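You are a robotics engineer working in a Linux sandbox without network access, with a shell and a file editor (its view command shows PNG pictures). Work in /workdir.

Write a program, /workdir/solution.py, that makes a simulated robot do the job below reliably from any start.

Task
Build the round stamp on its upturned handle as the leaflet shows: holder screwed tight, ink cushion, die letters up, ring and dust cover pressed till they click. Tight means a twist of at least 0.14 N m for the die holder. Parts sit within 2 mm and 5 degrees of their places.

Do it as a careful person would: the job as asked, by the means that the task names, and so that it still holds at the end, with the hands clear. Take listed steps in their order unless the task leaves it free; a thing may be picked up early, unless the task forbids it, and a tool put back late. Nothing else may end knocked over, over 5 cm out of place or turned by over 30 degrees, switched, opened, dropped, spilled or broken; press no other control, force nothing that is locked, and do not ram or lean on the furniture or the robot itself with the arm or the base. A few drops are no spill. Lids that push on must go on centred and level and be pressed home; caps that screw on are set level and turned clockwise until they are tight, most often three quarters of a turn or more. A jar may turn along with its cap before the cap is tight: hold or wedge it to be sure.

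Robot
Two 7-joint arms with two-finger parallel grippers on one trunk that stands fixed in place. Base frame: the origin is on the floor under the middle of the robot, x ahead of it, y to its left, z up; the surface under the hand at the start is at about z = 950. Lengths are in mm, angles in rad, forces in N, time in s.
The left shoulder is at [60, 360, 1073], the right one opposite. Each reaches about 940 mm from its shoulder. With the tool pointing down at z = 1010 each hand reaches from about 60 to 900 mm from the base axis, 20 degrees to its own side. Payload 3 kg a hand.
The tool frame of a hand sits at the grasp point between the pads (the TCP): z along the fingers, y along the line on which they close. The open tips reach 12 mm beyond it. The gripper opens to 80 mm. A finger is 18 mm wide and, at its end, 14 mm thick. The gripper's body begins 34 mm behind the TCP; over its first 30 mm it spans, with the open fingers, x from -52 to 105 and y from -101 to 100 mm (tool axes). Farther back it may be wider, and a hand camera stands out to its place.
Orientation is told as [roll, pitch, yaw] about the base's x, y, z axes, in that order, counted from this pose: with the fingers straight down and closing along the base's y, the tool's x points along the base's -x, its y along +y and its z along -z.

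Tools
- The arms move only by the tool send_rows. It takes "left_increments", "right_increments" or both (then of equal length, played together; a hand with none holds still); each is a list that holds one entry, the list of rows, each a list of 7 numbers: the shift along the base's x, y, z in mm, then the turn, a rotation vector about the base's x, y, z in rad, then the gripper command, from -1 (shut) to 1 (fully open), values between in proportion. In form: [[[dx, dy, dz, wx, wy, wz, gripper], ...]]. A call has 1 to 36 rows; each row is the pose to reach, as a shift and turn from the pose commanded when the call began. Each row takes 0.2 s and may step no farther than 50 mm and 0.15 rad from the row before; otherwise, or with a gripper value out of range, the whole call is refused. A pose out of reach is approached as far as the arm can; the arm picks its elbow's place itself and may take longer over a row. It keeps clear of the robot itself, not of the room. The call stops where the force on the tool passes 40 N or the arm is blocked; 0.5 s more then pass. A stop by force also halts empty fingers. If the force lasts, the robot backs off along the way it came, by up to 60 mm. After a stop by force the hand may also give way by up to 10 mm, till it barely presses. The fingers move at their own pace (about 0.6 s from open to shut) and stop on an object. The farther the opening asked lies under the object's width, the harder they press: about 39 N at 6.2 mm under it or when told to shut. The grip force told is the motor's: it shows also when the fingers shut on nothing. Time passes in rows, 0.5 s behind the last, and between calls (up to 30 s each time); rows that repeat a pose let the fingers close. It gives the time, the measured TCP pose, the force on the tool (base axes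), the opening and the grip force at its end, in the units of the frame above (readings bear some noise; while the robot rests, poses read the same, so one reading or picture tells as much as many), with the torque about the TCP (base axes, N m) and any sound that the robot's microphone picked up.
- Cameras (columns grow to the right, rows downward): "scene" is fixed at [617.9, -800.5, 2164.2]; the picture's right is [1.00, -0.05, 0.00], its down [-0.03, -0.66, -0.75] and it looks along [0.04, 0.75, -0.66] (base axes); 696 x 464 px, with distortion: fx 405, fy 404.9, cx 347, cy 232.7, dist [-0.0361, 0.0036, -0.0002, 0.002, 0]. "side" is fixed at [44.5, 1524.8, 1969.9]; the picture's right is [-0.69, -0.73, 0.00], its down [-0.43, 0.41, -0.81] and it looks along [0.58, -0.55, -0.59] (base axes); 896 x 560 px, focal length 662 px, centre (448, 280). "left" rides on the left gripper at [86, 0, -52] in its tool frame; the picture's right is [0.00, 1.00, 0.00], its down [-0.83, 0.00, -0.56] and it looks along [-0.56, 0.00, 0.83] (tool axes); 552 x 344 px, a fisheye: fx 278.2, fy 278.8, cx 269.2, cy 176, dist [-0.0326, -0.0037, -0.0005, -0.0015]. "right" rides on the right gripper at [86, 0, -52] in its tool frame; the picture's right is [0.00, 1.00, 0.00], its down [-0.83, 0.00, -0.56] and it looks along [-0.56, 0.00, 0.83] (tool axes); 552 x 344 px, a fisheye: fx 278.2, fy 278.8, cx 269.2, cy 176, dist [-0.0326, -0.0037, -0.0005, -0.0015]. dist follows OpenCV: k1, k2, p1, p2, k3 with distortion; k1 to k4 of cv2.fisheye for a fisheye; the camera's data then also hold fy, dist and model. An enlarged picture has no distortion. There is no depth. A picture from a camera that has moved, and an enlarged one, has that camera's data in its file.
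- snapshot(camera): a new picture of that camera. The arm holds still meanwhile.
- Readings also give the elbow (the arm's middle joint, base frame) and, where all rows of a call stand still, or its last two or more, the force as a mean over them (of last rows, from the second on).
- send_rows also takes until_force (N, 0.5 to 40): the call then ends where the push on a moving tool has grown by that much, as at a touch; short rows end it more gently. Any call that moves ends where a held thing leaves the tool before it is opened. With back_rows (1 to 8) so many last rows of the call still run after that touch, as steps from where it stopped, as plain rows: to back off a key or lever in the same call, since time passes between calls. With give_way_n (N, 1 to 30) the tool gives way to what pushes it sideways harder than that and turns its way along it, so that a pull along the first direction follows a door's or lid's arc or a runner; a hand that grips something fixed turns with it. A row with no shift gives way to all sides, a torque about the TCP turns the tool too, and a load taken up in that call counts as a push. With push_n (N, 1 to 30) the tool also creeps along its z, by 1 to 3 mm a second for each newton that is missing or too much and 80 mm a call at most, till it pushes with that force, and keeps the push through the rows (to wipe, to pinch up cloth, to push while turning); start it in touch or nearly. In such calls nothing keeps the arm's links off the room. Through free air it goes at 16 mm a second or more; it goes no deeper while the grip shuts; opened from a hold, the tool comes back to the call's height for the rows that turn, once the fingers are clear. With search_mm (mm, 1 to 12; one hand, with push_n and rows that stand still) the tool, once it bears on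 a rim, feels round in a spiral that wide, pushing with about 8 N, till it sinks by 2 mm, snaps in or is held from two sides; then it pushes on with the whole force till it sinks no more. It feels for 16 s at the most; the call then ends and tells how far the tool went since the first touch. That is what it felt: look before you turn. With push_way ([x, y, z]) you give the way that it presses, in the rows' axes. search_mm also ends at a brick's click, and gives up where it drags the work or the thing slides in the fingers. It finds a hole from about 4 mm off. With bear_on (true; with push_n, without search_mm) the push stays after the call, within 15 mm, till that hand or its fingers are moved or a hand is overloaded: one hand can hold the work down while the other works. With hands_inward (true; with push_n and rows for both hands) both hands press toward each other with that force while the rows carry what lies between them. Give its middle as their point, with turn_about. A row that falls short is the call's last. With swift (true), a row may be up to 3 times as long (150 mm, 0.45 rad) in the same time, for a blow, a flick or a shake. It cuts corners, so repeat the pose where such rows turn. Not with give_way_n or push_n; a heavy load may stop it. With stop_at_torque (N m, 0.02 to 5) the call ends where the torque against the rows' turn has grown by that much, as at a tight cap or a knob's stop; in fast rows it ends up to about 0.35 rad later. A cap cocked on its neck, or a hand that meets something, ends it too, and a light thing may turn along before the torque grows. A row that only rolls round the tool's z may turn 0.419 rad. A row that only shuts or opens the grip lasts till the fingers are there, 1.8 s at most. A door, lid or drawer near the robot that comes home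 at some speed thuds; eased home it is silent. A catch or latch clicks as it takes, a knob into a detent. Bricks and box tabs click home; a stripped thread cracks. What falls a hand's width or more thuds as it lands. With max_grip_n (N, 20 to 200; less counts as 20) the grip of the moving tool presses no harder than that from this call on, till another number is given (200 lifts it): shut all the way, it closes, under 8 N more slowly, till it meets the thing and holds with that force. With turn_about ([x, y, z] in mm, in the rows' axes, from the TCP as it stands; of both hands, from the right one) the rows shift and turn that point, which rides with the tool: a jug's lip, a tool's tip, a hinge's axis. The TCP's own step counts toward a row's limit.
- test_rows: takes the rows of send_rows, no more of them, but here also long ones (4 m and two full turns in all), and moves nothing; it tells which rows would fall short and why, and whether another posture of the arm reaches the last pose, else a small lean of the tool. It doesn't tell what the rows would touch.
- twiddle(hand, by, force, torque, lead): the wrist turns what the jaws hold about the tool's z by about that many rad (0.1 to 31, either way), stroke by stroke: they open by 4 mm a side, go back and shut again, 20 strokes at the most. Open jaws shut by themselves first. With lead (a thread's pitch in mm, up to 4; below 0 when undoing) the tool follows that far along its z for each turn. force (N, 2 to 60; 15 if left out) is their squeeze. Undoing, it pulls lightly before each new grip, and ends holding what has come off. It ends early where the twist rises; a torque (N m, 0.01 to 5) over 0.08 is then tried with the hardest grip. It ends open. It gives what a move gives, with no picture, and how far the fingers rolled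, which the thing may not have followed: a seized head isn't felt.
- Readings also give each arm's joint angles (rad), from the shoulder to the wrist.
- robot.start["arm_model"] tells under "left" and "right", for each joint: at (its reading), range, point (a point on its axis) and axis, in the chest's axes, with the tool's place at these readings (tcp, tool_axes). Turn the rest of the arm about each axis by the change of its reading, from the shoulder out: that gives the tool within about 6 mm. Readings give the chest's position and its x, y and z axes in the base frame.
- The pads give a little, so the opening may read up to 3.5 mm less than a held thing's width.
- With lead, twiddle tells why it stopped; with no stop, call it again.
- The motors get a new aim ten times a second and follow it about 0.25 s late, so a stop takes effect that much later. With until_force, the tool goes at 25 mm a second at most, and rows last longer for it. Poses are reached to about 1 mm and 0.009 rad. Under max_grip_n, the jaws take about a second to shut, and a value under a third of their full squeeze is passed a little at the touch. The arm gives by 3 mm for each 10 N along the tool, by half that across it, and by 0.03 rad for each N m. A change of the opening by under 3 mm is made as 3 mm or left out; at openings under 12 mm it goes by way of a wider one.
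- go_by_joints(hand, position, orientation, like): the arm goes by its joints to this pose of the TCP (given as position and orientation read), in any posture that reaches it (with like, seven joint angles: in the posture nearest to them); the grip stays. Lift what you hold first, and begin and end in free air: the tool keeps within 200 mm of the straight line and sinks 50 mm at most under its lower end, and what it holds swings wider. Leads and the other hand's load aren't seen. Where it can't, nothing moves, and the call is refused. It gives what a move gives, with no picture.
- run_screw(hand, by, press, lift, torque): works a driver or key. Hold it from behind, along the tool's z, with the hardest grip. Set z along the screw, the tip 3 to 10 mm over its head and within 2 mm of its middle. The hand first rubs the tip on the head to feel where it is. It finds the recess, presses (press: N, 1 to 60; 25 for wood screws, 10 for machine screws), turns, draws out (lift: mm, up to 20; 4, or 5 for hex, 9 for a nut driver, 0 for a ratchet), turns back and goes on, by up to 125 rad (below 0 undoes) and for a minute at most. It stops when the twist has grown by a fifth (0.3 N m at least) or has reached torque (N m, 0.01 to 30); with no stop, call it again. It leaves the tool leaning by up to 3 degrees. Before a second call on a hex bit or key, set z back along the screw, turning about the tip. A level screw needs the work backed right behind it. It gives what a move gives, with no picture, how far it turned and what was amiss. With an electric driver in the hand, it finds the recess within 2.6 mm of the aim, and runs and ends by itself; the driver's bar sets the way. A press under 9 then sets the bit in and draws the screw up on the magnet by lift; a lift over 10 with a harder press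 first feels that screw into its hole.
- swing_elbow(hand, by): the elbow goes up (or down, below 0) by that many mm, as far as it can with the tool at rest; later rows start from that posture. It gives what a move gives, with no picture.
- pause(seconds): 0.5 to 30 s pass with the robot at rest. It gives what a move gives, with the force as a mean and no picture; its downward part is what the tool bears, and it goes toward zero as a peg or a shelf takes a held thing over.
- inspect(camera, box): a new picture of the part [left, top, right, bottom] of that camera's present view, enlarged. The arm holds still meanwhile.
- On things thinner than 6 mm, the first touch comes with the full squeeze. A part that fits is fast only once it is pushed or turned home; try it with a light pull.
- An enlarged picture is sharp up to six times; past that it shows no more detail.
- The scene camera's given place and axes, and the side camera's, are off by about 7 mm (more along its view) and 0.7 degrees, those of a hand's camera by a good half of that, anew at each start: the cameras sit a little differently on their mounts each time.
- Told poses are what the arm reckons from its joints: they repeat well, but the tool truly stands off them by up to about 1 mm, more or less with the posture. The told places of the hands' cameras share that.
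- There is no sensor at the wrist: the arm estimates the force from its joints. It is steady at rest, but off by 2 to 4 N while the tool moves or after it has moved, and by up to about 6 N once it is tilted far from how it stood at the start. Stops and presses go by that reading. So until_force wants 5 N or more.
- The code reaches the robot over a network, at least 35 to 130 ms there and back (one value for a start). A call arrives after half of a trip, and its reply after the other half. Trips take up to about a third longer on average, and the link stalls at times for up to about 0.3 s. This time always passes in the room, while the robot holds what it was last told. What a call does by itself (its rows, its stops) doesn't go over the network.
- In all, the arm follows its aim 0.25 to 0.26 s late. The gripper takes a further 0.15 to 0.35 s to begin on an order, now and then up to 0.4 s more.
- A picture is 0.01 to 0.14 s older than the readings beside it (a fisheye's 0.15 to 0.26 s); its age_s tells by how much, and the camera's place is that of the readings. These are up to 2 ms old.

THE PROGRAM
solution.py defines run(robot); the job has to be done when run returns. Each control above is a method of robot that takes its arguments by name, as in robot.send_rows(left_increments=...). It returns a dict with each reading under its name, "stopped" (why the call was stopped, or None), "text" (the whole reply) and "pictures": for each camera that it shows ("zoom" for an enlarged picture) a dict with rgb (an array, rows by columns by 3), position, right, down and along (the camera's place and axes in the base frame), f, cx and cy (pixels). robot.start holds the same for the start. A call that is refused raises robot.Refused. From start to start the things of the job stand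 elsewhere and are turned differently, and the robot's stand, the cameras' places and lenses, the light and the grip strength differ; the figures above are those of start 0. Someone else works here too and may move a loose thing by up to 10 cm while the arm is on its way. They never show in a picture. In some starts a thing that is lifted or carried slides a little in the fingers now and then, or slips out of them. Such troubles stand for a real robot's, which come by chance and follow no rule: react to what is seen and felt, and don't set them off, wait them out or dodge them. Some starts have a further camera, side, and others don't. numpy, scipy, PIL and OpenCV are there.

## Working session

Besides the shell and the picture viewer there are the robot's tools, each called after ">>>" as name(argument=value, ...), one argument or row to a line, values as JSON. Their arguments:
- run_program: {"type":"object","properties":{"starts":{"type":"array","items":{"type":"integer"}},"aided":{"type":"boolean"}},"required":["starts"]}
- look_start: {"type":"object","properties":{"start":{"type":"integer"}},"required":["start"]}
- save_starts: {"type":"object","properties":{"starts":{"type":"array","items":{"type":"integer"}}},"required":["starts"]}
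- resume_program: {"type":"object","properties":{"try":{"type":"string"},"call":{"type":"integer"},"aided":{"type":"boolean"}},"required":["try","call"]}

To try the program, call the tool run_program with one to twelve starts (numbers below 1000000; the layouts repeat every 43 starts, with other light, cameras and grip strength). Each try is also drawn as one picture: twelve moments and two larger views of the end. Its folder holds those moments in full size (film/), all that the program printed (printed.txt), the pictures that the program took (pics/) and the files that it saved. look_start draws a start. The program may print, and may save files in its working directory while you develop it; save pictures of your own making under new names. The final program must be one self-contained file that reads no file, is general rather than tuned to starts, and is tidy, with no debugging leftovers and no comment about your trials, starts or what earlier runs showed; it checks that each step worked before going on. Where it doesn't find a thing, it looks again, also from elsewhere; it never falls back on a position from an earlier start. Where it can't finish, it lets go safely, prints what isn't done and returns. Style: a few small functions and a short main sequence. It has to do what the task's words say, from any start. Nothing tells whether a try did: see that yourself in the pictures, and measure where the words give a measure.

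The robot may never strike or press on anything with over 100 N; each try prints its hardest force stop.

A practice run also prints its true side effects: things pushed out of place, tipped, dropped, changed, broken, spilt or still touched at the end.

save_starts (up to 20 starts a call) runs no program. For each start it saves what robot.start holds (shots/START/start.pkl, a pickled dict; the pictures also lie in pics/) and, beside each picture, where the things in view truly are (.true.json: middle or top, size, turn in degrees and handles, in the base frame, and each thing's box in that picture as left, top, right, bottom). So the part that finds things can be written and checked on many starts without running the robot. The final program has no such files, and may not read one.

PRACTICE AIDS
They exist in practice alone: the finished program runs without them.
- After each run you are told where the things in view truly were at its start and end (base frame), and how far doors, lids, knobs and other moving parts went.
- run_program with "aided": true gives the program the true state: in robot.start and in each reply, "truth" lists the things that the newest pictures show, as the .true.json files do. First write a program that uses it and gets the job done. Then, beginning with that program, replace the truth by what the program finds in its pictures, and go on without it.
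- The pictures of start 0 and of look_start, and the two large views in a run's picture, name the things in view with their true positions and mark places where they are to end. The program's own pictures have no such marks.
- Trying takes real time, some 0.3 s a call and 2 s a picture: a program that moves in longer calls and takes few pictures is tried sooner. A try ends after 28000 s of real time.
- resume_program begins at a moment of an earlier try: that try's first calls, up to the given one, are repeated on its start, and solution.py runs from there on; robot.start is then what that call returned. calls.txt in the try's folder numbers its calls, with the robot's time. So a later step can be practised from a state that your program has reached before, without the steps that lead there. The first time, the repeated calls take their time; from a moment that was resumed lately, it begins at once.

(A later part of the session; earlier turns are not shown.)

```bash
cd /workdir; cat runs/030_start4/log.txt | cut -c1-260 | head -150
```

```text
  43.9 survey handle=[602. 114. 949.]/1 holder=[547.  -1. 957.]/3 cushion=[ 581. -119.  967.]/2 die=[ 588. -199.  969.]/1 ring=[705. -70. 957.]/16 cover=[ 664. -212.  957.]/1
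  77.7 l #19 look handle share [0.8] at=[600.41 112.94 950.67] d=[-1.86 -1.46  1.23] tilt=0.0 err=[ 0.41 -0.06  0.67] ttilt=0
  82.9 l   send 14 until=6 p [ 600.4  112.4 1005.1] yaw=-1.57 F [-1.7 -0.3 -1.5] Tz 0.06 w 46.0  
  88.5 l grip handle [ 600.6  112.7 1005.4] lean [-0.  0.] yaw=-1.57 w 28.2 F [-1.4 -0.6  0. ] 
  92.9 l #20 hold handle share [0.85] off=[0.05 0.18 0.09] z=[-0.01 -0.   -1.  ] w=28.2 err=[-0.25 -0.01  0.21] ttilt=0 
  97.2 l   send 19 until=6 p [ 317.8  -52.2 1005.3] yaw=-1.83 F [-2.7  0.  -1. ] Tz 0.07 w 28.2 STOP row 12  
  98.5 l   send 11 until=7 p [ 317.9  -52.2 1005.3] yaw=-1.83 F [-2.7 -0.3 -1.1] Tz 0.04 w 28.2 STOP row 4 ( 
 100.3 l   back from [ 317.9  -52.2 1005.4]
 101.6 l #21 look handle share [0.8] at=[317.92 -51.91 950.47] d=[-0.11  0.49  0.06] tilt=0.0 err=[-0.08  0.09  0.47] ttilt=0
 101.6 == handle True stamp [317.92 -51.91 950.47]
 104.7 l #22 look die holder share [0.83] at=[544.37  -3.45 958.98] d=[-2.32 -1.63  1.8 ] tilt=0.0 err=[-0.63 -0.45  0.23] ttilt=0
 110.1 l   send 14 until=6 p [544.3  -4.2 985.6] yaw=-2.10 F [-0.5  0.2  0.2] Tz 0.11 w 60.1  
 113.2 l grip die holder [543.9  -3.4 985. ] lean [0. 0.] yaw=-2.10 w 42.8 F [-1.7 -0.8  0. ] 
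 117.2 l #23 hold die holder share [0.86] off=[-0.03  0.16 -0.82] z=[ 0.  0. -1.] w=42.8 err=[ 0.17 -0.47  0.07] ttilt=1 
 117.2 l #24 look handle share [0.87] at=[318.17 -52.07 950.56] d=[ 0.25 -0.16  0.09] tilt=0.0 err=[ 0.17 -0.07  0.56] ttilt=0
 122.5 l   send 17 until=6 p [ 317.8  -51.8 1035. ] yaw=-1.83 F [0.1 0.1 0.2] Tz 0.06 w 42.8 STOP row 15  
 123.8 l   send 4 until=7 p [ 317.6  -52.1 1035.1] yaw=-1.83 F [-1.2 -0.3  0.8] Tz -0.01 w 42.8 STOP row 4 ( 
 123.8 l lower True (59, array([-0.18, -0.08, 59.06]))
 123.8 l before handle [318.0, -52.0, 982.0] -131.0 holder [318.0, -52.0, 1022.0] -112.0 rel 19.0
 128.0 l   send 18 push_=15 p [ 318.5  -52.6 1034. ] yaw=-3.39 F [-1.9  0.  13.2] Tz 0.02 w 42.8  
 131.9 l   back from [ 318.7  -52.6 1033. ]
 136.6 l #26 look die holder share [0.85] at=[ 318.64  -52.6  1008.95] d=[ 0.65 -0.45  4.39] tilt=0.0 err=[-0.36 -0.6   0.2 ] ttilt=0
 143.9 l   send 14 until=6 p [ 318.   -52.6 1036.4] yaw=0.52 F [-1.3  0.6 -0.5] Tz 0.2 w 58.8  
 145.8 l grip die holder [ 318.   -52.6 1036.4] lean [-0.  0.] yaw=0.52 w 42.8 F [-1.7  0.3 -0.4] 
 147.6 l   send 6 push_=30 p [ 319.   -53.9 1033.4] yaw=0.52 F [-4.2  6.3 30.6] Tz 0.13 w 42.8  
 151.4 l   send 12 push_=30 p [ 320.6  -55.6 1032.1] yaw=-4.18 F [ 1.3 -3.3 27.2] Tz 0.12 w 42.9  
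 151.4 l stroke handle [320.0, -55.0, 982.0] -137.0 holder [320.0, -55.0, 1020.0] -115.0 rel 22.0
 162.0 l   send 3 until=6 p [ 318.7  -52.6 1030.5] yaw=0.52 F [-0.6 -2.3  0.5] Tz 0.05 w 58.9  
 165.8 l grip die holder [ 318.8  -52.5 1030.6] lean [-0. -0.] yaw=0.52 w 59.5 F [ 0.1 -2.7  1.7] the fingers did not get a proper hold of the die holder
!! the fingers did not get a proper hold of the die holder; looking again
 167.5 l   back from [ 318.8  -52.5 1030.6]
 209.3 survey holder=[ 320.  -51. 1004.]/8 cushion=[ 581. -119.  966.]/6 die=[ 588. -199.  969.]/1 ring=[705. -70. 956.]/9 cover=[ 664. -212.  958.]/1 handle=[320. -50. 949.]/8
 242.2 r #44 look die holder share [0.86] at=[ 320.38  -52.15 1008.1 ] d=[1.48 0.35 3.53] tilt=0.0 err=[ 0.38 -0.15  0.35] ttilt=0
 250.0 r   send 15 until=6 p [ 320.6  -51.9 1034.9] yaw=4.04 F [ 0.4 -0.7  1.4] Tz -0.13 w 60.0  
 252.0 r grip die holder [ 320.6  -51.9 1035. ] lean [0. 0.] yaw=4.04 w 42.8 F [ 0.3 -0.7  1.6] 
 253.7 r   send 6 push_=30 p [ 321.3  -51.1 1032.3] yaw=4.04 F [-4.6 -3.9 28.2] Tz -0.19 w 42.8  
 257.5 r   send 12 push_=30 p [ 321.9  -49.3 1031.1] yaw=-0.66 F [-3.3  1.3 28.6] Tz -0.26 w 42.8  
 257.5 r stroke handle [322.0, -50.0, 982.0] -143.0 holder [322.0, -50.0, 1019.0] -27.0 rel 116.0
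 267.2 r   send 3 until=6 p [ 320.3  -52.9 1030.8] yaw=4.04 F [ 0.5  0.6 -0.2] Tz -0.08 w 58.8  
 269.1 r grip die holder [ 320.6  -52.7 1031.7] lean [ 0. -0.] yaw=4.04 w 42.8 F [0.1 0.  3. ] 
 270.9 r   send 6 push_=30 p [ 321.9  -51.8 1031.3] yaw=4.04 F [ 0.1 -7.2 29.6] Tz -0.16 w 42.8  
 274.7 r   send 12 push_=30 p [ 322.3  -51.6 1030.2] yaw=-0.66 F [ 2.4 -5.4 31.5] Tz 0.02 w 42.9  
 274.7 r stroke handle [322.0, -51.0, 982.0] -143.0 holder [322.0, -52.0, 1018.0] 61.0 rel 204.0
 284.3 r   send 3 until=6 p [ 320.   -52.3 1029.3] yaw=4.04 F [-0.3 -0.1  1. ] Tz -0.2 w 58.8  
 288.2 r grip die holder [ 320.   -52.3 1029.3] lean [-0.  0.] yaw=4.04 w 60.1 F [-0.3 -0.1  1. ] the fingers did not get a proper hold of the die holder
!! the fingers did not get a proper hold of the die holder; looking again
 290.1 r   back from [ 320.   -52.3 1029.3]
 332.2 survey holder=[ 665. -316.  967.]/8 cushion=[ 581. -118.  967.]/2 die=[ 588. -198.  969.]/1 ring=[705. -70. 957.]/17 cover=[ 664. -212.  957.]/1 handle=[608. 335. 941.]/3
 364.1 r #63 look die holder share [0.39 0.56] the die holder is not where it was
!! the die holder is not where it was; looking again
 367.0 r   back from [ 668.4 -319.4 1052.4]
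 408.0 survey holder=[ 678. -319.  972.]/4 cushion=[ 581. -119.  967.]/5 die=[ 588. -198.  969.]/1 ring=[705. -70. 956.]/10 cover=[ 664. -212.  958.]/2 handle=[605. 329. 957.]/5
 437.8 r #80 look die holder share [0.42 0.44] the die holder is not where it was
!! the die holder is not where it was; looking again
 440.6 r   back from [ 680.4 -318.3 1058.5]
 481.5 survey holder=[ 674. -319.  974.]/6 cushion=[ 581. -119.  968.]/2 die=[ 588. -199.  970.]/1 ring=[705. -70. 956.]/7 cover=[ 664. -212.  958.]/1 handle=[328. -52. 960.]/6
 511.9 r #97 look die holder share [0.45 0.48] the die holder is not where it was
!! the die holder is not where it was; looking again
 514.7 r   back from [ 676.3 -317.4 1059.7]
 555.5 survey cushion=[ 581. -118.  967.]/2 die=[ 588. -198.  969.]/1 ring=[705. -71. 955.]/12 handle=[609. 333. 942.]/1
!! the die holder is nowhere to be seen; looking again
 611.9 survey holder=[ 320.  -50. 1004.]/5 cushion=[ 581. -119.  966.]/6 die=[ 587. -199.  969.]/1 ring=[704. -70. 957.]/15 cover=[ 664. -212.  958.]/2 handle=[320. -50. 950.]/10
 637.1 r #130 look die holder share [0.86] at=[ 320.36  -51.87 1005.83] d=[ 0.45 -2.2   1.83] tilt=0.0 err=[0.36 0.13 0.08] ttilt=0
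 644.9 r   send 15 until=6 p [ 320.3  -52.2 1032.5] yaw=4.04 F [ 0.5 -1.   1.8] Tz -0.11 w 60.0  
 646.9 r grip die holder [ 320.3  -52.2 1032.6] lean [ 0. -0.] yaw=4.04 w 42.8 F [ 0.4 -0.6  1.9] 
 648.6 r   send 6 push_=30 p [ 320.9  -51.4 1032.1] yaw=4.03 F [-3.  -6.1 29.3] Tz -0.15 w 42.8  
 652.4 r   send 12 push_=30 p [ 321.3  -50.3 1029.8] yaw=-0.66 F [-0.1 -0.3 28.1] Tz -0.01 w 42.9  
 652.4 r stroke handle [321.0, -51.0, 982.0] -144.0 holder [321.0, -51.0, 1017.0] 152.0 rel 296.0
 663.3 r   send 3 until=6 p [ 320.7  -51.5 1029.9] yaw=4.04 F [ 1.1 -0.3  1.2] Tz -0.16 w 58.8  
 665.2 r grip die holder [ 321.   -52.  1029.9] lean [ 0. -0.] yaw=4.04 w 42.8 F [ 0.  -0.3  1.1] 
 667.0 r   send 6 push_=30 p [ 321.7  -51.5 1029.9] yaw=4.04 F [-2.8 -5.8 29.1] Tz -0.29 w 42.8  
 670.8 r   send 12 push_=30 p [ 322.8  -49.9 1028.4] yaw=-0.66 F [ 1.8  0.4 26.8] Tz -0.04 w 42.8  
 670.8 r stroke handle [323.0, -50.0, 982.0] -152.0 holder [323.0, -50.0, 1016.0] -117.0 rel 35.0
 680.4 r   send 3 until=6 p [ 321.   -51.8 1029.2] yaw=4.04 F [ 0.2 -0.2  1.4] Tz -0.19 w 58.8  
 682.4 r grip die holder [ 321.1  -51.9 1029.2] lean [ 0. -0.] yaw=4.04 w 42.8 F [ 0.2 -0.6  1.3] 
 684.1 r   send 6 push_=30 p [ 321.7  -51.3 1028.7] yaw=4.04 F [-2.5 -5.9 29.6] Tz -0.25 w 42.8  
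 687.9 r   send 12 push_=30 p [ 322.8  -51.4 1028.8] yaw=-0.66 F [ 3.5 -5.  31.3] Tz -0.11 w 42.8  
 687.9 r stroke handle [324.0, -52.0, 982.0] -53.0 holder [324.0, -52.0, 1016.0] -25.0 rel 28.0
 697.5 r   send 3 until=6 p [ 321.1  -51.6 1029.7] yaw=4.04 F [ 0.7 -0.4  1.7] Tz -0.21 w 58.6  
 699.7 r grip die holder [ 321.1  -51.6 1029.7] lean [-0.  0.] yaw=4.04 w 42.8 F [ 0.8 -0.3  1.6] 
 701.5 r   send 6 push_=30 p [ 321.5  -50.9 1029.5] yaw=4.04 F [-3.1 -4.7 30.1] Tz -0.08 w 42.8  
 705.4 r   send 12 push_=30 p [ 323.4  -52.  1028.7] yaw=-0.66 F [ 2.4 -7.8 31.7] Tz 0.1 w 42.8  
 705.4 r stroke handle [323.0, -52.0, 982.0] 37.0 holder [323.0, -52.0, 1016.0] 64.0 rel 27.0
 715.2 r   send 3 until=6 p [ 321.   -51.7 1027.8] yaw=4.04 F [-0.1 -0.2  1.2] Tz -0.22 w 58.8  
 719.1 r grip die holder [ 321.2  -51.7 1027.7] lean [-0.   -0.01] yaw=4.04 w 59.8 F [ 1.1 -1.2  2.5] the fingers did not get a proper hold of the die holder
!! the fingers did not get a proper hold of the die holder; looking again
 719.1 == die holder False stamp [320.8 -51.6 950. ]
!! Not built in: die holder, ink cushion, rubber die, retaining ring, dust cover
 720.9 r   back from [ 321.2  -51.7 1027.8]
```

```bash
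cd /workdir; ls runs/030_start4 | head -20; grep -n "" runs/030_start4/calls.txt | sed -n 75,110p | cut -c1-330; cat dev/x_log.py
```

```text
018_survey.pkl
019_look_handle.pkl
020_hold_handle.pkl
021_look_handle.pkl
022_look_holder.pkl
023_hold_holder.pkl
024_look_handle.pkl
026_look_holder.pkl
043_survey.pkl
044_look_holder.pkl
062_survey.pkl
063_look_holder.pkl
079_survey.pkl
080_look_holder.pkl
096_survey.pkl
097_look_holder.pkl
113_survey.pkl
129_survey.pkl
130_look_holder.pkl
calls.txt
75:75 136.6 s send_rows
76:76 136.7 s inspect
77:77 138.3 s send_rows
78:78 140.5 s send_rows
79:79 143.9 s send_rows
80:80 145.8 s send_rows
81:81 147.6 s send_rows
82:82 151.4 s send_rows
83:83 151.4 s inspect
84:84 152.4 s send_rows
85:85 153.3 s send_rows
86:86 154.3 s send_rows
87:87 156.3 s send_rows
88:88 157.5 s send_rows
89:89 160.9 s send_rows
90:90 162.0 s send_rows
91:91 163.8 s send_rows
92:92 165.8 s send_rows
93:93 167.5 s send_rows
94:94 168.8 s send_rows
95:95 173.8 s send_rows
96:96 177.4 s send_rows
97:97 177.4 s inspect
98:98 178.8 s send_rows
99:99 178.9 s inspect
100:100 180.3 s send_rows
101:101 180.3 s inspect
102:102 181.7 s send_rows
103:103 181.8 s inspect
104:104 183.7 s send_rows
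105:105 183.8 s inspect
106:106 185.2 s send_rows
107:107 185.2 s inspect
108:108 186.6 s send_rows
109:109 186.7 s inspect
110:110 188.0 s send_rows
import pickle, time, functools
np.set_printoptions(precision=2, suppress=True, linewidth=220)
TRUTH = {}
LONG = {'handle': 'stamp handle', 'die holder': 'die holder', 'ink cushion': 'ink cushion', 'rubber die': 'rubber die', 'retaining ring': 'retaining ring', 'dust cover': 'dust cover'}
COUNT = [0]
LAST = {}
_print = print
def log(*a):
    with open('log.txt', 'a') as f: _print(*a, file=f)
def print(*a):
    log('!!', *a); _print(f"{LAST.get('t', 0):.0f}", *a)
def wrap(cls, name, after):
    f = getattr(cls, name) if cls else globals()[name]
    @functools.wraps(f)
    def g(*a, **k):
        try: r = f(*a, **k)
        except Stuck as e:
            after(e, *a, **k); raise
        after(r, *a, **k); return r
    if cls: setattr(cls, name, g)
    else: globals()[name] = g
def _enlarge(self, box):
    rep = self.robot.inspect(camera=self.side, box=[int(e) for e in box])
    for t in rep.get('truth') or []: TRUTH[t['name']] = t
    LAST['pic'] = rep['pictures']['zoom']; COUNT[0] += 1; LAST['shares'] = []
    return rep['pictures']['zoom']
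Hand.enlarge = _enlarge
def keep(h, kind, part, guess, res):
    pic = LAST['pic']; m = h.mount or CAMERA
    pickle.dump(dict(kind=kind, part=part.name, side=h.side, pic={k: pic[k] for k in ('rgb', 'f', 'cx', 'cy')}, at=h.pose.at, axes=h.pose.axes, mount=(m.at, m.axes), opening=float(h.read('grip_width')),
        guess=(guess.at, guess.axes) if guess else None, res=(res.at, res.axes) if isinstance(res, Pose) else None, truth=dict(TRUTH)), open(f'{COUNT[0]:03d}_{kind}_{part.name.split()[-1]}.pkl', 'wb'))
def err(part, pose):
    t = TRUTH.get(LONG[part.name])
    return f"err={pose(part.middle) - t['centre']} ttilt={t['tilt']}" if t else ''
_fit = fit
def fit(*a):
    r = _fit(*a); LAST['shares'].append(r[0]); return r
def T(h): return f"{h.reading['t']:6.1f} {h.side[0]}"
def _look(r, h, part, guess, *rests):
    keep(h, 'look', part, guess, r)
    log(T(h), f'#{COUNT[0]} look', part.name, 'share', np.array(LAST['shares']), r if isinstance(r, Stuck) else f"at={r.at} d={r(part.middle)-guess(part.middle)} tilt={np.degrees(angle(r.z, UP)):.1f} {err(part, r)}")
wrap(Hand, 'look_for', _look)
def _hold(r, h):
    keep(h, 'hold', h.load, None, h.held)
    log(T(h), f'#{COUNT[0]} hold', h.load.name, 'share', np.array(LAST['shares']), f"off={h.held.at-UP*(TIP+h.load.tips)} z={h.held.z} w={h.read('grip_width')} {err(h.load, h.pose*h.held)}", r or '')
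wrap(Hand, 'check_hold', _hold)
def _send(r, h, poses, **o):
    LAST['t'] = h.reading['t']; LAST['n'] = LAST.get('n', 0) + 1
    extra = [l for l in h.reading['text'].split('\n') if l.startswith(('heard', 'out of'))]
    if o or r or extra or h.read('ft_force')[2] > 25:
        log(T(h), '  send', len(poses), *[f'{k[:5]}={v}' for k, v in o.items() if k != 'push_way'], 'p', h.pose.at, f"yaw={h.attitude(h.pose)[1]:.2f}", 'F', h.read('ft_force'), 'Tz', h.read('torque')[2], 'w', h.read('grip_width'),
            'STOP ' + str(h.reading['stopped'] or r)[11:(18 if 'until_force' in o else 140)] if r else '', extra or '')
wrap(Hand, 'send', _send)
wrap(Hand, 'shut_on', lambda r, h, part, w: log(T(h), 'grip', part.name, h.pose.at, 'lean', h.attitude(h.pose)[0][:2], f"yaw={h.attitude(h.pose)[1]:.2f}", 'w', h.read('grip_width'), 'F', h.read('ft_force'), r or ''))
wrap(Hand, 'move_exactly', lambda r, h, goal: length((h.pose.at - goal.at)[:2]) > 0.7 and log(T(h), '  inexact', h.pose.at - goal.at))
wrap(None, 'lower_on', lambda r, b, h: log(T(h), 'lower', r, h.load and (h.load.lands, (h.pose*h.held).at-b.stamp)))
_Room = Room.__init__
def _room(self, stations, sought):
    pickle.dump(dict(sought={p.name: v for p, v in sought.items()}, truth=dict(TRUTH), stations=[[dict(pic=dict(rgb=np.uint8(np.round(np.exp(v.log) - 20)), f=v.f, cx=v.centre[0], cy=v.centre[1]), at=v.tool.at, axes=v.tool.axes,
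        mount=((v.tool.inverse() * v.camera).at, (v.tool.inverse() * v.camera).axes), opening=float(v.opening)) for v in s] for s in stations]), open(f'{COUNT[0]:03d}_survey.pkl', 'wb'))
    _Room(self, stations, sought)
    log(f"{LAST['t']:6.1f} survey", *[f"{p.name.split()[-1]}={v.at.round()}/{np.degrees(angle(v.z, UP)):.0f}" for p, v in self.poses.items()])
Room.__init__ = _room
def rel(h, tag):
    if h.robot.start.get('truth'):
        h.picture(h.pose(UP * 40), 90); a, b = TRUTH['stamp handle'], TRUTH['die holder']
        log(T(h), tag, 'handle', a['centre'], a['yaw'], 'holder', b['centre'], b['yaw'], 'rel', (b['yaw'] - a['yaw']) % 360)
_push = Hand.push
def _p(h, force, poses):
    if force == 15: rel(h, 'before')
    r = _push(h, force, poses)
    if len(poses) == 12: rel(h, 'stroke')
    return r
Hand.push = _p
wrap(None, 'wring', lambda r, h: rel(h, f'wring {r}'))
_db = Hand.draw_back
def _d(h, by):
    log(T(h), '  back from', h.pose.at); _db(h, by)
Hand.draw_back = _d
wrap(None, 'accomplish', lambda r, b, part: log(f"{LAST['t']:6.1f} == {part.name} {r} stamp {b.stamp}"))
```

```bash
cd /workdir; cat src/a_head.py src/b_parts.py
```

```text
"""Builds the round stamp on its upturned handle. Lengths are in mm, angles in rad, forces in N."""
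import re
from contextlib import suppress
from dataclasses import dataclass
from itertools import product
from operator import itemgetter

import cv2
import numpy as np
from scipy import ndimage
from scipy.spatial import cKDTree
from scipy.spatial.transform import Rotation

X, Y, UP = np.eye(3)
FINGERS_DOWN = np.diag([-1.0, 1.0, -1.0])
TIP = 12.8  # how far the finger tips reach beyond the TCP
COUNTER = 950.0
CEILING = COUNTER + 300  # the hands pass over everything at this height
first = itemgetter(0)


class Stuck(Exception):
    """A step that did not work."""


# ---------------------------------------------------------------- geometry

def length(v):
    return np.linalg.norm(v, axis=-1)


def unit(v):
    return v / np.maximum(length(v), 1e-9)[..., None]


def turn(vector):
    return Rotation.from_rotvec(vector).as_matrix()


def turn_vector(matrix):
    return Rotation.from_matrix(matrix).as_rotvec()


def angle(a, b):
    return np.arctan2(length(np.cross(a, b)), np.dot(a, b))


def swing(a, b):
    """The shortest turn that takes direction a to direction b, as a rotation vector."""
    axis = np.cross(a, b)
    return angle(a, b) * (unit(axis) if length(axis) > 1e-6 else X)


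def cylindrical(r, z, around):
    return np.stack(np.broadcast_arrays(r * np.cos(around), r * np.sin(around), z), -1)


def level_grid(span, step):
    steps = np.arange(-int(span / step), int(span / step) + 1) * step
    return np.array(list(product(steps, steps, [0.0])))


@dataclass
class Pose:
    """A point and three axes (the columns). A part's point is the middle of its foot, its z points to its top."""
    at: np.ndarray
    axes: np.ndarray

    @staticmethod
    def standing(at, up=UP):
        return Pose(np.array(at, float), turn(swing(UP, up)))

    @staticmethod
    def of_tool(at, yaw, lean=(0, 0, 0)):
        return Pose(np.array(at, float), turn(lean) @ turn(UP * yaw) @ FINGERS_DOWN)

    @property
    def z(self):
        return self.axes[:, 2]

    def __call__(self, points):
        return self.at + np.asarray(points) @ self.axes.T

    def __mul__(self, other):
        return Pose(self(other.at), self.axes @ other.axes)

    def __add__(self, shift):
        return Pose(self.at + shift, self.axes)

    def inverse(self):
        return Pose(-self.at @ self.axes, self.axes.T)


ORIGIN = Pose.standing([0, 0, 0])


# ---------------------------------------------------------------- the parts

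UPRIGHT = np.array([cylindrical(np.sin(tilt), np.cos(tilt), 2 * np.pi * k / count)
                    for tilt, count in ((0, 1), (0.17, 6), (0.34, 12)) for k in range(count)])
TOPPLED = cylindrical(0.98, -0.19, np.arange(16) * np.pi / 8)


class Part:
    """A turned part.

    tone: its brightness, redness and blueness beside the counter's.
    lands, seat: how high over the stamp's foot its own foot is when it is set on, and when it is home.
    width, tips: how wide it is in a grip from the top, and how high over its foot the finger tips then end.
    profile: (radius, height, sharp corner), from the middle of the foot round to the top.
    fallen: the ways that its axis may point after a fall.
    """

    def __init__(self, name, tone, lands, seat, width, tips, profile, fallen=-UPRIGHT, soft=False, clear=False):
        self.name, self.tone, self.lands, self.seat, self.width, self.tips = name, tone, lands, seat, width, tips
        self.fallen, self.soft, self.clear = fallen, soft, clear
        self.least_share = 0.5 if clear else 0.62  # how much of its outline a close picture has to show
        self.corners, self.sharp = np.array(profile, float)[:, :2], np.array(profile)[:, 2] > 0
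        self.radius, self.height = self.corners.max(0)
        self.middle = UP * self.height / 2
        sides = np.roll(self.corners, -1, 0) - self.corners
        self.normals = unit(sides[:, ::-1] * [1, -1])
        solid = np.zeros((700, 300), np.uint8)
        cv2.fillPoly(solid, [np.int32(self.corners * 10 + [0, 10])], 1)
        self.solid = cv2.erode(solid, np.ones((5, 5))) > 0
        self.rims = np.array([(k, a) for k, (r, _) in enumerate(self.corners)
                              for a in np.linspace(0, 2 * np.pi, int(r * 2.5), endpoint=False)])
        self.walls = np.array([(k, *(self.corners[k] + side * t)) for k, side in enumerate(sides)
                               for n in [int(length(side) / 2)] for t in (np.arange(n) + 0.5) / max(n, 1)])

    def facing(self, side, points, eye):
        radial = unit(points * [1, 1, 0])
        normal = radial * self.normals[side, :1] + UP * self.normals[side, 1:]
        return (normal * (eye - points)).sum(1) > 0

    def in_sight(self, points, eye):
        march = points[:, None] + unit(eye - points)[:, None] * np.arange(0.8, 66, 1.3)[:, None]
        r, z = np.hypot(march[..., 0], march[..., 1]), march[..., 2]
        return ~self.solid[np.clip(z * 10 + 10, 0, 699).astype(int), np.minimum(r * 10, 299).astype(int)].any(1)

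    def outline(self, eye):
        """Points, directions and weights of the edges seen from the eye, all in the part's own frame."""
        k, around = self.rims[:, 0].astype(int), self.rims[:, 1]
        rim = cylindrical(*self.corners[k].T, around)
        before, after = self.facing(k - 1, rim, eye), self.facing(k, rim, eye)
        weights = np.where(before != after, 1.0, 0.5 * (before & self.sharp[k]))
        k, r, z = np.tile(self.walls, (2, 1)).T
        out, up = self.normals[k.astype(int)].T
        grazing = (out * r - up * (eye[2] - z)) / (out * np.hypot(*eye[:2]) + 1e-9)
        flank = np.arctan2(eye[1], eye[0]) + np.arccos(np.clip(grazing, -1, 1)) * np.repeat([1, -1], len(self.walls))
        points = np.vstack([rim, cylindrical(r, z, flank)])
        directions = np.vstack([cylindrical(1, 0, around + np.pi / 2), cylindrical(-up, out, flank)])
        weights = np.r_[weights, abs(grazing) < 0.97]
        keep = np.flatnonzero(weights)
        weights[keep] *= self.in_sight(points[keep], eye)
        if self.clear:
            weights[:len(rim)] = np.maximum(weights[:len(rim)], 0.25 * self.sharp[self.rims[:, 0].astype(int)])
        keep = weights > 0
        return points[keep], directions[keep], weights[keep]

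    def centred(self, middle, up):
        return Pose.standing(middle - up * self.height / 2, up)

    def resting(self, place, up=UP):
        """The part's pose when it rests on a place with its axis along up."""
        lift = -(self.corners @ [-length(up[:2]), up[2]]).min()
        return Pose.standing(place + UP * lift - up * [1, 1, 0] * self.height / 2, up)


HANDLE = Part('handle', (-0.8, 0.36, -0.19), 0, 0, 30, 42, [
    (0, 0, 0), (22, 0, 0), (22.7, 1, 0), (22.7, 14, 0), (18.9, 21, 0), (12.3, 28, 0), (11.1, 40, 0), (14.7, 50, 0),
    (15, 54, 1), (4, 54, 1), (4, 63, 0), (3, 64, 1), (0, 64, 0)], fallen=TOPPLED)
HOLDER = Part('die holder', (-1.3, -0.07, 0.1), 59, 54, 44, 13.5, [
    (4.2, 0, 1), (20, 0, 0), (27, 2, 1), (27, 12.2, 1), (22, 12.2, 1), (22, 23.8, 1), (21.3, 24.5, 1),
    (20.2, 24.5, 1), (19.5, 23.6, 1), (19.5, 13, 1), (0, 13, 0), (0, 11, 0), (4.2, 11, 0)])
CUSHION = Part('ink cushion', (-0.6, 0.21, 0.89), 76, 67, 38, 2.5, [
    (0, 0, 0), (18.6, 0, 1), (19, 0.4, 0), (19, 6.6, 1), (18.6, 7, 0), (0, 7, 0)], fallen=UPRIGHT, soft=True)
DIE = Part('rubber die', (-0.5, 0.64, -0.13), 76.5, 74, 38, 2, [
    (0, 0, 0), (18.6, 0, 1), (19, 0.4, 0), (19, 4.1, 1), (17, 4.1, 1), (17, 7.8, 0), (16.4, 8.6, 1), (15.1, 8.6, 1),
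    (0, 8.5, 0)], soft=True)
RING = Part('retaining ring', (-0.7, -0.41, 0.61), 67.5, 66.2, 49, 5.8, [
    (22.8, 0, 1), (27, 0, 1), (27, 3.9, 1), (24.5, 3.9, 1), (24.5, 14, 1), (23.8, 14.8, 1), (17.5, 14.8, 1),
    (17.5, 13, 1), (22.2, 13, 0), (22.2, 0.6, 0)])
COVER = Part('dust cover', (0, -0.1, 0.09), 71.5, 70, 54, 7.5, [
    (25.6, 0, 0), (27, 0, 1), (27, 16.8, 1), (26, 17.8, 1), (0, 17.8, 0), (0, 15.8, 0), (24.8, 15.8, 1),
    (24.8, 0.9, 1)], clear=True)
PARTS = (HANDLE, HOLDER, CUSHION, DIE, RING, COVER)
```

```bash
cd /workdir; cat src/c_vision.py src/e_room.py src/f_plan.py
```

```text
# ---------------------------------------------------------------- fitting outlines to pictures

CAMERA = Pose(np.array([86.0, 0, -52]), np.array([[0, 1, 0], [-0.8275, 0, -0.5615], [-0.5615, 0, 0.8275]]).T)
PAD_EDGES = [((8.6, 49.5, -4.5), (8.6, 49.5, 7)), ((-8, 48.1, -5.8), (7, 48.1, -5.8)),
             ((8.6, 41, 9.7), (8.6, 48.5, 9.7)), ((-9, 41, -5.45), (-9, 47, -5.45)),
             ((8.75, 54.4, -4.5), (8.75, 54.4, 6)), ((-8.8, 40.05, -5), (-8.8, 40.05, 0.5))]
FREE = np.array([1e-3, 1e-3, 1e-3, 1, 1, 1])  # how firmly a fit keeps to its first guess: three shifts, three turns
LEVEL = np.array([1e-3, 1e-3, 1e-3, 1e7, 1e7, 1])
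PINCHED = np.array([1e-3, 1e-3, 1e-3, 1e5, 1, 1e3])
MOUNTED = np.array([1e-2, 1e-2, 1e-2, 2e4, 2e4, 2e4])


def sample(image, pixels):
    flat = pixels.reshape(len(pixels), -1, 2).astype(np.float32)
    values = cv2.remap(image, flat, None, cv2.INTER_LINEAR, borderMode=cv2.BORDER_REPLICATE)
    return values.reshape(*pixels.shape[:-1], -1)


class View:
    """An enlarged picture from a hand's camera, with the poses of that camera and of the tool."""

    def __init__(self, picture, tool, mount, opening):
        self.tool, self.camera, self.opening, self.eye = tool, tool * mount, opening, tool(mount.at)
        self.f, self.centre = picture['f'], np.array([picture['cx'], picture['cy']])
        self.lens = np.array([[self.f, 0, self.centre[0]], [0, self.f, self.centre[1]], [0, 0, 1]])
        self.log = np.log(picture['rgb'].astype(np.float32) + 20)
        self.size = np.array(self.log.shape[1::-1])
        self.fields = {}

    def project(self, points):
        seen = (points - self.eye) @ self.camera.axes
        return self.centre + self.f * seen[..., :2] / np.maximum(seen[..., 2:], 1e-3)

    def shows(self, points):
        """Which points lie in the picture and are not hidden by the hand."""
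        pixels = self.project(points)
        shown = ((pixels > 2) & (pixels < self.size - 3)).all(-1)
        eye, points = self.tool.inverse()(self.eye), self.tool.inverse()(points)
        for x in (-10, 0, 10) if self.opening else ():
            share = (x - eye[0]) / (points[..., 0] - eye[0] - 1e-9)
            _, y, z = np.moveaxis(eye + share[..., None] * (points - eye), -1, 0)
            beside = abs(y) - self.opening / 2
            hand = (z < -28) | ((z < TIP + 1) & (beside > -1.5) & (beside < 16 - np.minimum(z, 0)))
            shown &= ~(hand & (share > 0) & (share < 1.03))
        return shown

    def trace(self, outline, pose):
        """The outline's points in sight, their directions, their weights and their normals in the picture."""
        points, directions, weights = outline(pose.inverse()(self.eye))
        shown = self.shows(pose(points))
        points, directions = pose(points[shown]), directions[shown] @ pose.axes.T
        normals = unit(self.project(points + 0.1 * directions) - self.project(points))[:, ::-1] * [1, -1]
        return points, directions, weights[shown], normals

    def edge_field(self, blur):
        """The direction of the edge at each pixel, as cosine and sine of its double, faded where there is none."""
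        blur = max(round(blur, 1), 0.8)
        if blur not in self.fields:
            smooth = cv2.GaussianBlur(self.log, (0, 0), blur)
            doubled = ((cv2.Sobel(smooth, -1, 1, 0) + 1j * cv2.Sobel(smooth, -1, 0, 1)) ** 2).sum(2) * (blur / 8) ** 2
            doubled /= abs(doubled) + 0.02 ** 2
            self.fields[blur] = cv2.GaussianBlur(np.dstack([doubled.real, doubled.imag]), (0, 0), blur)
        return self.fields[blur]

    def edges_near(self, pixels, normals, reach, blur):
        """How far along each normal the best edge lies, in pixels, and how clear it is (0 to 1)."""
        steps = np.arange(-int(reach + 3 * blur), int(reach + 3 * blur) + 1)
        along = normals[:, ::-1] * [1, -1]
        grid = (pixels[:, None, None] + normals[:, None, None] * steps[:, None, None]
                + along[:, None, None] * (np.arange(-2, 3) * blur)[:, None])
        slope = blur * length(ndimage.gaussian_filter1d(sample(self.log, grid).mean(2), blur, 1, order=1))
        left, middle, right = slope[:, :-2], slope[:, 1:-1], slope[:, 2:]
        offset = steps[1:-1] + 0.5 * (right - left) / np.maximum(2 * middle - left - right, 1e-6)
        clear = (middle >= left) * (middle > right) * middle ** 2 / (middle ** 2 + 0.03 ** 2)
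        best = (clear * middle ** 0.3 * np.exp(-np.minimum(abs(offset) / reach, 9) ** 2)).argmax(1)[:, None]
        return np.take_along_axis(offset, best, 1)[:, 0], np.take_along_axis(clear, best, 1)[:, 0]


def edge_match(outline, pose, view, shifts, grain):
    """How well the picture's edges follow the outline (up to 1), for each shift of the pose."""
    points, _, weights, normals = view.trace(outline, pose)
    if len(points) < 20:
        return np.zeros(len(shifts))
    some = np.linspace(0, len(points) - 1, 110).astype(int)
    doubled = (normals[some] @ [1, 1j]) ** 2 * weights[some] / weights[some].sum()
    field = view.edge_field(0.4 * grain * view.f / ((points.mean(0) - view.eye) @ view.camera.z))
    seen = sample(field, view.project(points[some, None] + shifts))
    return doubled.real @ seen[..., 0] + doubled.imag @ seen[..., 1]


def refine(outline, pose, views, stiffness, reaches=(2.5, 2, 1.5, 1.2, 1, 0.8, 0.6, 0.5)):
    """Moves a pose till its outline lies on the pictures' edges. Gives the share of the outline found and the pose."""
    start = pose
    for reach in reaches:
        rows, errors, weights, found, total = [], [], [], 0, 0
        for view in views:
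            points, directions, weight, normals = view.trace(outline, pose)
            if len(points) < 20:
                continue
            across, pixels = unit(np.cross(points - view.eye, directions)), view.project(points)
            scale = ((view.project(points + across) - pixels) * normals).sum(1)
            per_mm = np.median(abs(scale))
            span = max(reach * per_mm, 1.2)
            offset, clear = view.edges_near(pixels, normals, span, max(0.9, 0.16 * per_mm))
            agree = clear * np.exp(-np.minimum(abs(offset) / span, 9) ** 2)
            rows.append(np.hstack([across, np.cross(points - pose.at, across)]))
            errors.append(np.where(agree > 1e-6, offset / scale, 0))
            weights.append(weight * agree * min(per_mm / 3, 1) ** 2)
            found, total = found + weight @ agree, total + weight.sum()
        if not rows:
            return 0.0, pose
        rows, errors, weights = np.vstack(rows), np.concatenate(errors), np.concatenate(weights)
        drift = np.r_[pose.at - start.at, turn_vector(pose.axes @ start.axes.T)]
        step = np.linalg.solve((rows.T * weights) @ rows + np.diag(stiffness),
                               (rows.T * weights) @ errors - stiffness * drift)
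        pose = Pose(pose.at + step[:3], turn(step[3:]) @ pose.axes)
    return found / total, pose


def fit(outline, guesses, shifts, view, stiffness):
    """Tries each guess at each shift and refines the best. Gives the share of the outline found and the pose."""
    matches = np.array([edge_match(outline, guess, view, shifts, 1) for guess in guesses])
    starts = [guesses[k] + shifts[matches[k].argmax()] for k in np.argsort(-matches.max(1))[:3]]
    return max((refine(outline, start, [view], stiffness) for start in starts), key=first)


def pad_outline(_eye):
    """The straight edges of the two open fingers, in the frame of a camera that sits as it should."""
    ends = CAMERA.inverse()(np.vstack([PAD_EDGES, np.multiply(PAD_EDGES, [1, -1, 1])]))
    lines = [np.linspace(a, b, int(2 * length(b - a))) for a, b in ends]
    points = np.vstack(lines)
    return points, np.vstack([unit(np.gradient(line, axis=0)) for line in lines]), np.ones(len(points))


def camera_mount(picture):
    """How the camera truly sits on its hand, from an enlarged picture of the open fingers."""
    view = View(picture, ORIGIN, CAMERA, 0)
    shifts = np.vstack([level_grid(12, 0.85) + UP * depth for depth in np.arange(-20, 20.1, 1.25)]) @ CAMERA.axes.T
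    guess = CAMERA + shifts[edge_match(pad_outline, CAMERA, view, shifts, 1).argmax()]
    share, seen = refine(pad_outline, guess, [view], MOUNTED, (1, 0.8, 0.6, 0.5, 0.4, 0.4))
    return share, CAMERA * seen.inverse() * CAMERA


# ---------------------------------------------------------------- surveying the counter from above

TONES = np.array([[1 / 3, 1, 0], [1 / 3, -1, -1], [1 / 3, 0, 1]])


def slopes(view, blur=0.8):
    smooth = cv2.GaussianBlur(view.log, (0, 0), blur)
    return length(np.dstack([cv2.Sobel(smooth, -1, 1, 0), cv2.Sobel(smooth, -1, 0, 1)])) / 8


def texture(view):
    """A picture's fine detail, with the hand blanked out, and the ray of each pixel."""
    v, u = np.indices(view.log.shape[:2])
    rays = np.dstack([u, v, np.ones_like(u)]) @ np.linalg.inv(view.lens).T @ view.camera.axes.T
    free = cv2.erode(np.uint8(view.shows(view.eye + 400 * rays)), np.ones((13, 13)))
    return (cv2.GaussianBlur(view.log, (0, 0), 0.7) - cv2.GaussianBlur(view.log, (0, 0), 4)) * free[..., None], rays


def edge_points(view, others):
    """Where the edges in a picture lie in space: at the height at which the other pictures show them alike."""
    def power(image):
        return cv2.blur(cv2.transform(image * image, np.ones((1, 3))), (5, 5))

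    detail, rays = texture(view)
    details = [texture(other)[0] for other in others]
    own, powers = power(detail), [power(other) for other in details]
    drops = 1 / np.linspace(1 / (view.eye[2] - COUNTER + 35), 1 / (view.eye[2] - CEILING), 110)
    costs = np.zeros((len(drops), *own.shape), np.float32)
    for (k, drop), (other, its_detail, its_power) in product(enumerate(drops), zip(others, details, powers)):
        through = np.eye(3) - np.outer(view.eye - other.eye, UP) / drop
        warp = other.lens @ other.camera.axes.T @ through @ view.camera.axes @ np.linalg.inv(view.lens)
        seen, seen_power = (cv2.warpPerspective(image, warp, own.shape[::-1], flags=cv2.INTER_LINEAR | cv2.WARP_INVERSE_MAP)
                            for image in (its_detail, its_power))
        costs[k] += (power(seen - detail) + 0.003) / (seen_power + own + 0.003) / len(others)
    best = costs.argmin(0)
    rival = np.where(abs(np.arange(len(drops))[:, None, None] - best) > 5, costs, 9).min(0)
    before, cost, after = (np.take_along_axis(costs, np.clip(best + i, 0, len(drops) - 1)[None], 0)[0] for i in (-1, 0, 1))
    level = best + 0.5 * (before - after) / np.maximum(before + after - 2 * cost, 1e-6)
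    on_edge = slopes(view) > 0.7 * cv2.dilate(slopes(view), np.ones((9, 9)))
    sure = on_edge & (cost < 0.3) & (rival > 1.5 * cost + 0.08) & (best > 0) & (best < len(drops) - 1)
    return view.eye - rays[sure] * (np.interp(level[sure], np.arange(len(drops)), drops) / rays[sure, 2])[:, None]


def map_edges(stations):
    """The edge points on which the pictures from two opposite corners of a station agree."""
    found = [edge_points(views[k], views[:k] + views[k + 1:]) for views in stations for k in (0, 2)]
    return np.vstack([points[cKDTree(np.vstack(found[:i] + found[i + 1:])).query(points, 6)[0][:, -1] < 5]
                      for i, points in enumerate(found)])


def colour_match(part, view):
    tone = (cv2.GaussianBlur(view.log, (0, 0), 0.7) - np.median(view.log[:len(view.log) * 2 // 3], (0, 1))) @ TONES
    spread = np.r_[0.35, np.full(2, 0.06 + 0.14 * np.hypot(*part.tone[1:]))]
    return np.float32(np.exp(-0.5 * length((tone - part.tone) / spread) ** 2))


def sightings(part, views, foot, ups):
    """Scores and poses of the likeliest places of a part that rests at about a height, its axis along one of ups."""
    grid = level_grid(300, 3) + views[0].eye * [1, 1, 0] + UP * (foot + part.height / 2)
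    likeness = np.min([sample(colour_match(part, view), view.project(grid).reshape(201, 201, 2))[..., 0]
                       * view.shows(grid).reshape(201, 201) for view in views], 0)
    likeness = ndimage.gaussian_filter(likeness, part.radius / 5)
    peaks = (likeness * (likeness == ndimage.maximum_filter(likeness, 9))).ravel()
    shifts = level_grid(15, 1.5)
    for peak, higher, up in product(np.argsort(-peaks)[:5], (-10, 0, 10), ups):
        guess = part.resting(np.r_[grid[peak, :2], foot + higher], up)
        match = np.mean([edge_match(part.outline, guess, view, shifts, 3) for view in views], 0)
        yield match.max() * min(4 * peaks[peak], 1), guess + shifts[match.argmax()]


def bare_counter(views):
    """Places on the counter, and how far round each of them it is bare."""
    grid = (level_grid(400, 4) + [550, 0, COUNTER]).reshape(201, 201, 3)
    shown = np.array([view.shows(grid) for view in views])
    rough = [sample(cv2.dilate(slopes(view, 1.6), np.ones((5, 5))), view.project(grid))[..., 0] for view in views]
    patches, _ = ndimage.label((shown & np.less(rough, 0.032)).sum(0) > 0.2 * shown.sum(0))
    counter = ndimage.binary_erosion(patches == np.bincount(patches[patches > 0]).argmax())
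    return grid.reshape(-1, 3), 4 * ndimage.distance_transform_edt(counter).ravel()


def extent(part, pose):
    """How far a part reaches sideways and upward from its middle."""
    lying, standing = length(pose.z[:2]), abs(pose.z[2])
    return part.radius * standing + part.height / 2 * lying, part.radius * lying + part.height / 2 * standing


class Room:
    """What a survey showed: the parts' poses, the other things as columns on the counter, and the bare places."""

    def __init__(self, stations, sought):
        """sought: for each part, the heights at which it may rest, each with the ways that its axis may point."""
        views = sum(stations, [])
        self.poses = {}
        for part in sought:
            score, pose = max((seen for some, rest in product(stations, sought[part])
                               for seen in sightings(part, some, *rest)), key=first)
            if score > 0.35:
                self.poses[part] = refine(part.outline, pose, views, FREE, (6, 5, 4, 3, 2.5, 2, 2, 2))[1]
        tops = map_edges(stations) - UP * 4
        for part, pose in self.poses.items():
            away = tops - pose(part.middle)
            wide, high = extent(part, pose)
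            tops = tops[(length(away[:, :2]) > wide + 12) | (away[:, 2] > high + 20)]
        tops = np.unique(np.round(tops / 4) * 4, axis=0)
        columns = np.vstack([tops - UP * down for down in range(0, 300, 12)])
        self.columns = cKDTree(columns[columns[:, 2] > COUNTER])
        self.places, self.bare = bare_counter(views)

    def distance(self, points, but):
        """How far points are from the counter and from all that stands on it but one part."""
        distance = np.minimum(self.columns.query(points, distance_upper_bound=150)[0], points[..., 2] - COUNTER)
        for part, pose in self.poses.items():
            if part is not but:
                away, (wide, high) = points - pose(part.middle), extent(part, pose)
                gap = np.hypot(np.maximum(length(away[..., :2]) - wide, 0), np.maximum(away[..., 2] - high, 0))
                distance = np.minimum(distance, gap)
        return distance

    def free_place(self, near):
        """A bare place on the counter near a point, with room for a hand beside the other parts."""
        room = self.bare
        for part, pose in self.poses.items():
            room = np.minimum(room, length((self.places - pose.at)[:, :2]) - 70 - 30 * (part is HANDLE))
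        return self.places[np.argmax(np.minimum(room, 100) - 0.1 * length(self.places - near))]


# ---------------------------------------------------------------- choosing grips and routes

HOVER = UP * 60
REACH = 705  # from the shoulder to the middle of the wrist


def rod(a, b, radius):
    """Balls (x, y, z, radius) in a row from a to b."""
    return np.linspace([*a, radius], [*b, radius], int(length(np.subtract(a, b)) / radius) + 2)


def gripper_balls(opening):
    fingers = [rod((0, side * (opening / 2 + y), z), (0, side * (opening / 2 + y), z - 14), radius)
               for side in (1, -1) for y, z, radius in ((7, 4, 9), (13, -18, 12))]
    body = [rod((0, -84, z), (0, 84, z), 22) for z in (-55, -95)]
    return np.vstack(fingers + body + [(-38, 0, -62, 20), rod((93, 0, -65), (40, 0, -90), 22),
                                       rod((0, 0, -130), (0, 0, -260), 48)])


def arm_balls(hand, pose, balls):
    """The balls of the gripper and of the forearm at a tool pose, and whether the arm reaches that pose."""
    flange = pose([0, 0, -207])
    back = hand.shoulder - flange
    wrist = flange + 88 * unit(back - pose.z * (back @ pose.z))
    forearm = [[*(wrist + along * unit(hand.shoulder + 150 * UP - wrist)), 70] for along in (0, 70, 140)]
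    return np.vstack([np.c_[pose(balls[:, :3]), balls[:, 3]], forearm]), 250 < length(wrist - hand.shoulder) < REACH


def leeway(room, hand, poses, balls, but):
    """How much room each ball has at each pose, in units of the room that it should have; -9 if out of reach."""
    placed, reached = map(np.array, zip(*(arm_balls(hand, pose, balls) for pose in poses)))
    gaps = room.distance(placed[..., :3], but) - placed[..., 3]
    return np.where(reached[:, None], gaps / (6 + 0.6 * placed[..., 3]), -9)


def grips(part, pose, lean=0.0, fallen=False):
    """The tool poses all round a part that grip it, leaning about the line on which the fingers close.

    A fallen disc is gripped from its foot, the toppled handle across its knob.
    """
    if not fallen:
        height, beyond = part.tips + 8 * abs(np.sin(lean)), 0
    elif part is HANDLE:
        height, beyond, lean = 8, 9, lean - np.pi / 2
    else:
        height, beyond, lean = min(part.height - 2.5, 11) - 8 * abs(np.sin(lean)), 0, lean + np.pi
    turns = [turn(UP * around) @ turn(Y * lean) @ FINGERS_DOWN for around in np.arange(24) * np.pi / 12]
    return [pose * Pose(UP * height + (beyond - TIP) * axes[:, 2], axes) for axes in turns]


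def grip_width(part, pose):
    return part.width if pose.z[2] > 0.5 else 2 * part.radius


def best_grip(room, hands, part):
    """The hand and tool pose with the most room to grip a part; square grips and short ways are preferred."""
    pose, choices = room.poses[part], []
    balls = gripper_balls(grip_width(part, pose) + 16)
    for hand, lean in product(hands, np.arange(-3, 5) * 0.15):
        round_about = grips(part, pose, lean, pose.z[2] < 0.5)
        crowding = np.exp(-3 * leeway(room, hand, round_about, balls, part)).sum(1)
        for grip, cost in zip(round_about, crowding):
            yaw = hand.attitude(grip)[1]
            if abs(yaw - hand.middle_yaw(grip.at)) < 2.45 and arm_balls(hand, grip + HOVER, balls)[1]:
                way = length(grip.at - hand.pose.at) / 600 + 0.1 * abs(yaw - hand.attitude(hand.pose)[1])
                choices.append((cost + way + bool(lean) + 2 * lean ** 2 + angle(grip.z, -UP) ** 2, hand, grip))
    cost, hand, grip = min(choices, key=first, default=(np.inf, None, None))
    if cost > 30:
        raise Stuck(f'no hand can get at the {part.name}')
    return hand, grip


def route(room, hand, goal):
    """The poses at which a short, free way to the goal bends and ends."""
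    balls, start = gripper_balls(hand.opening), hand.pose
    if hand.load:
        for height in (8, max(hand.load.height - 8, 8)):
            rim = hand.held(cylindrical(hand.load.radius - 8, height, np.arange(8) * np.pi / 4))
            balls = np.vstack([balls, np.c_[rim, np.full(8, 8)]])
    bends = [end + X * x + Y * y + UP * z for end in (start, goal)
             for x, y, z in product((0, -80, -180), (0, -100, 100), (0, 35, 70, 140))]
    bends.sort(key=lambda bend: length(bend.at - start.at) + length(goal.at - bend.at))
    wanted = np.minimum(leeway(room, hand, [start, goal], balls, hand.load).min(0) - 0.2, 1.8).clip(-1)
    best = (-1, None)
    for bend in bends:
        way = hand.between(start, bend, 25) + hand.between(bend, goal, 25)
        best = max(best, ((leeway(room, hand, way, balls, hand.load) - wanted).min(), bend), key=first)
        if best[0] > 0:
            break
    if best[1] is None:
        raise Stuck(f'the {hand.side} hand has no free way')
    return [best[1], goal]
```

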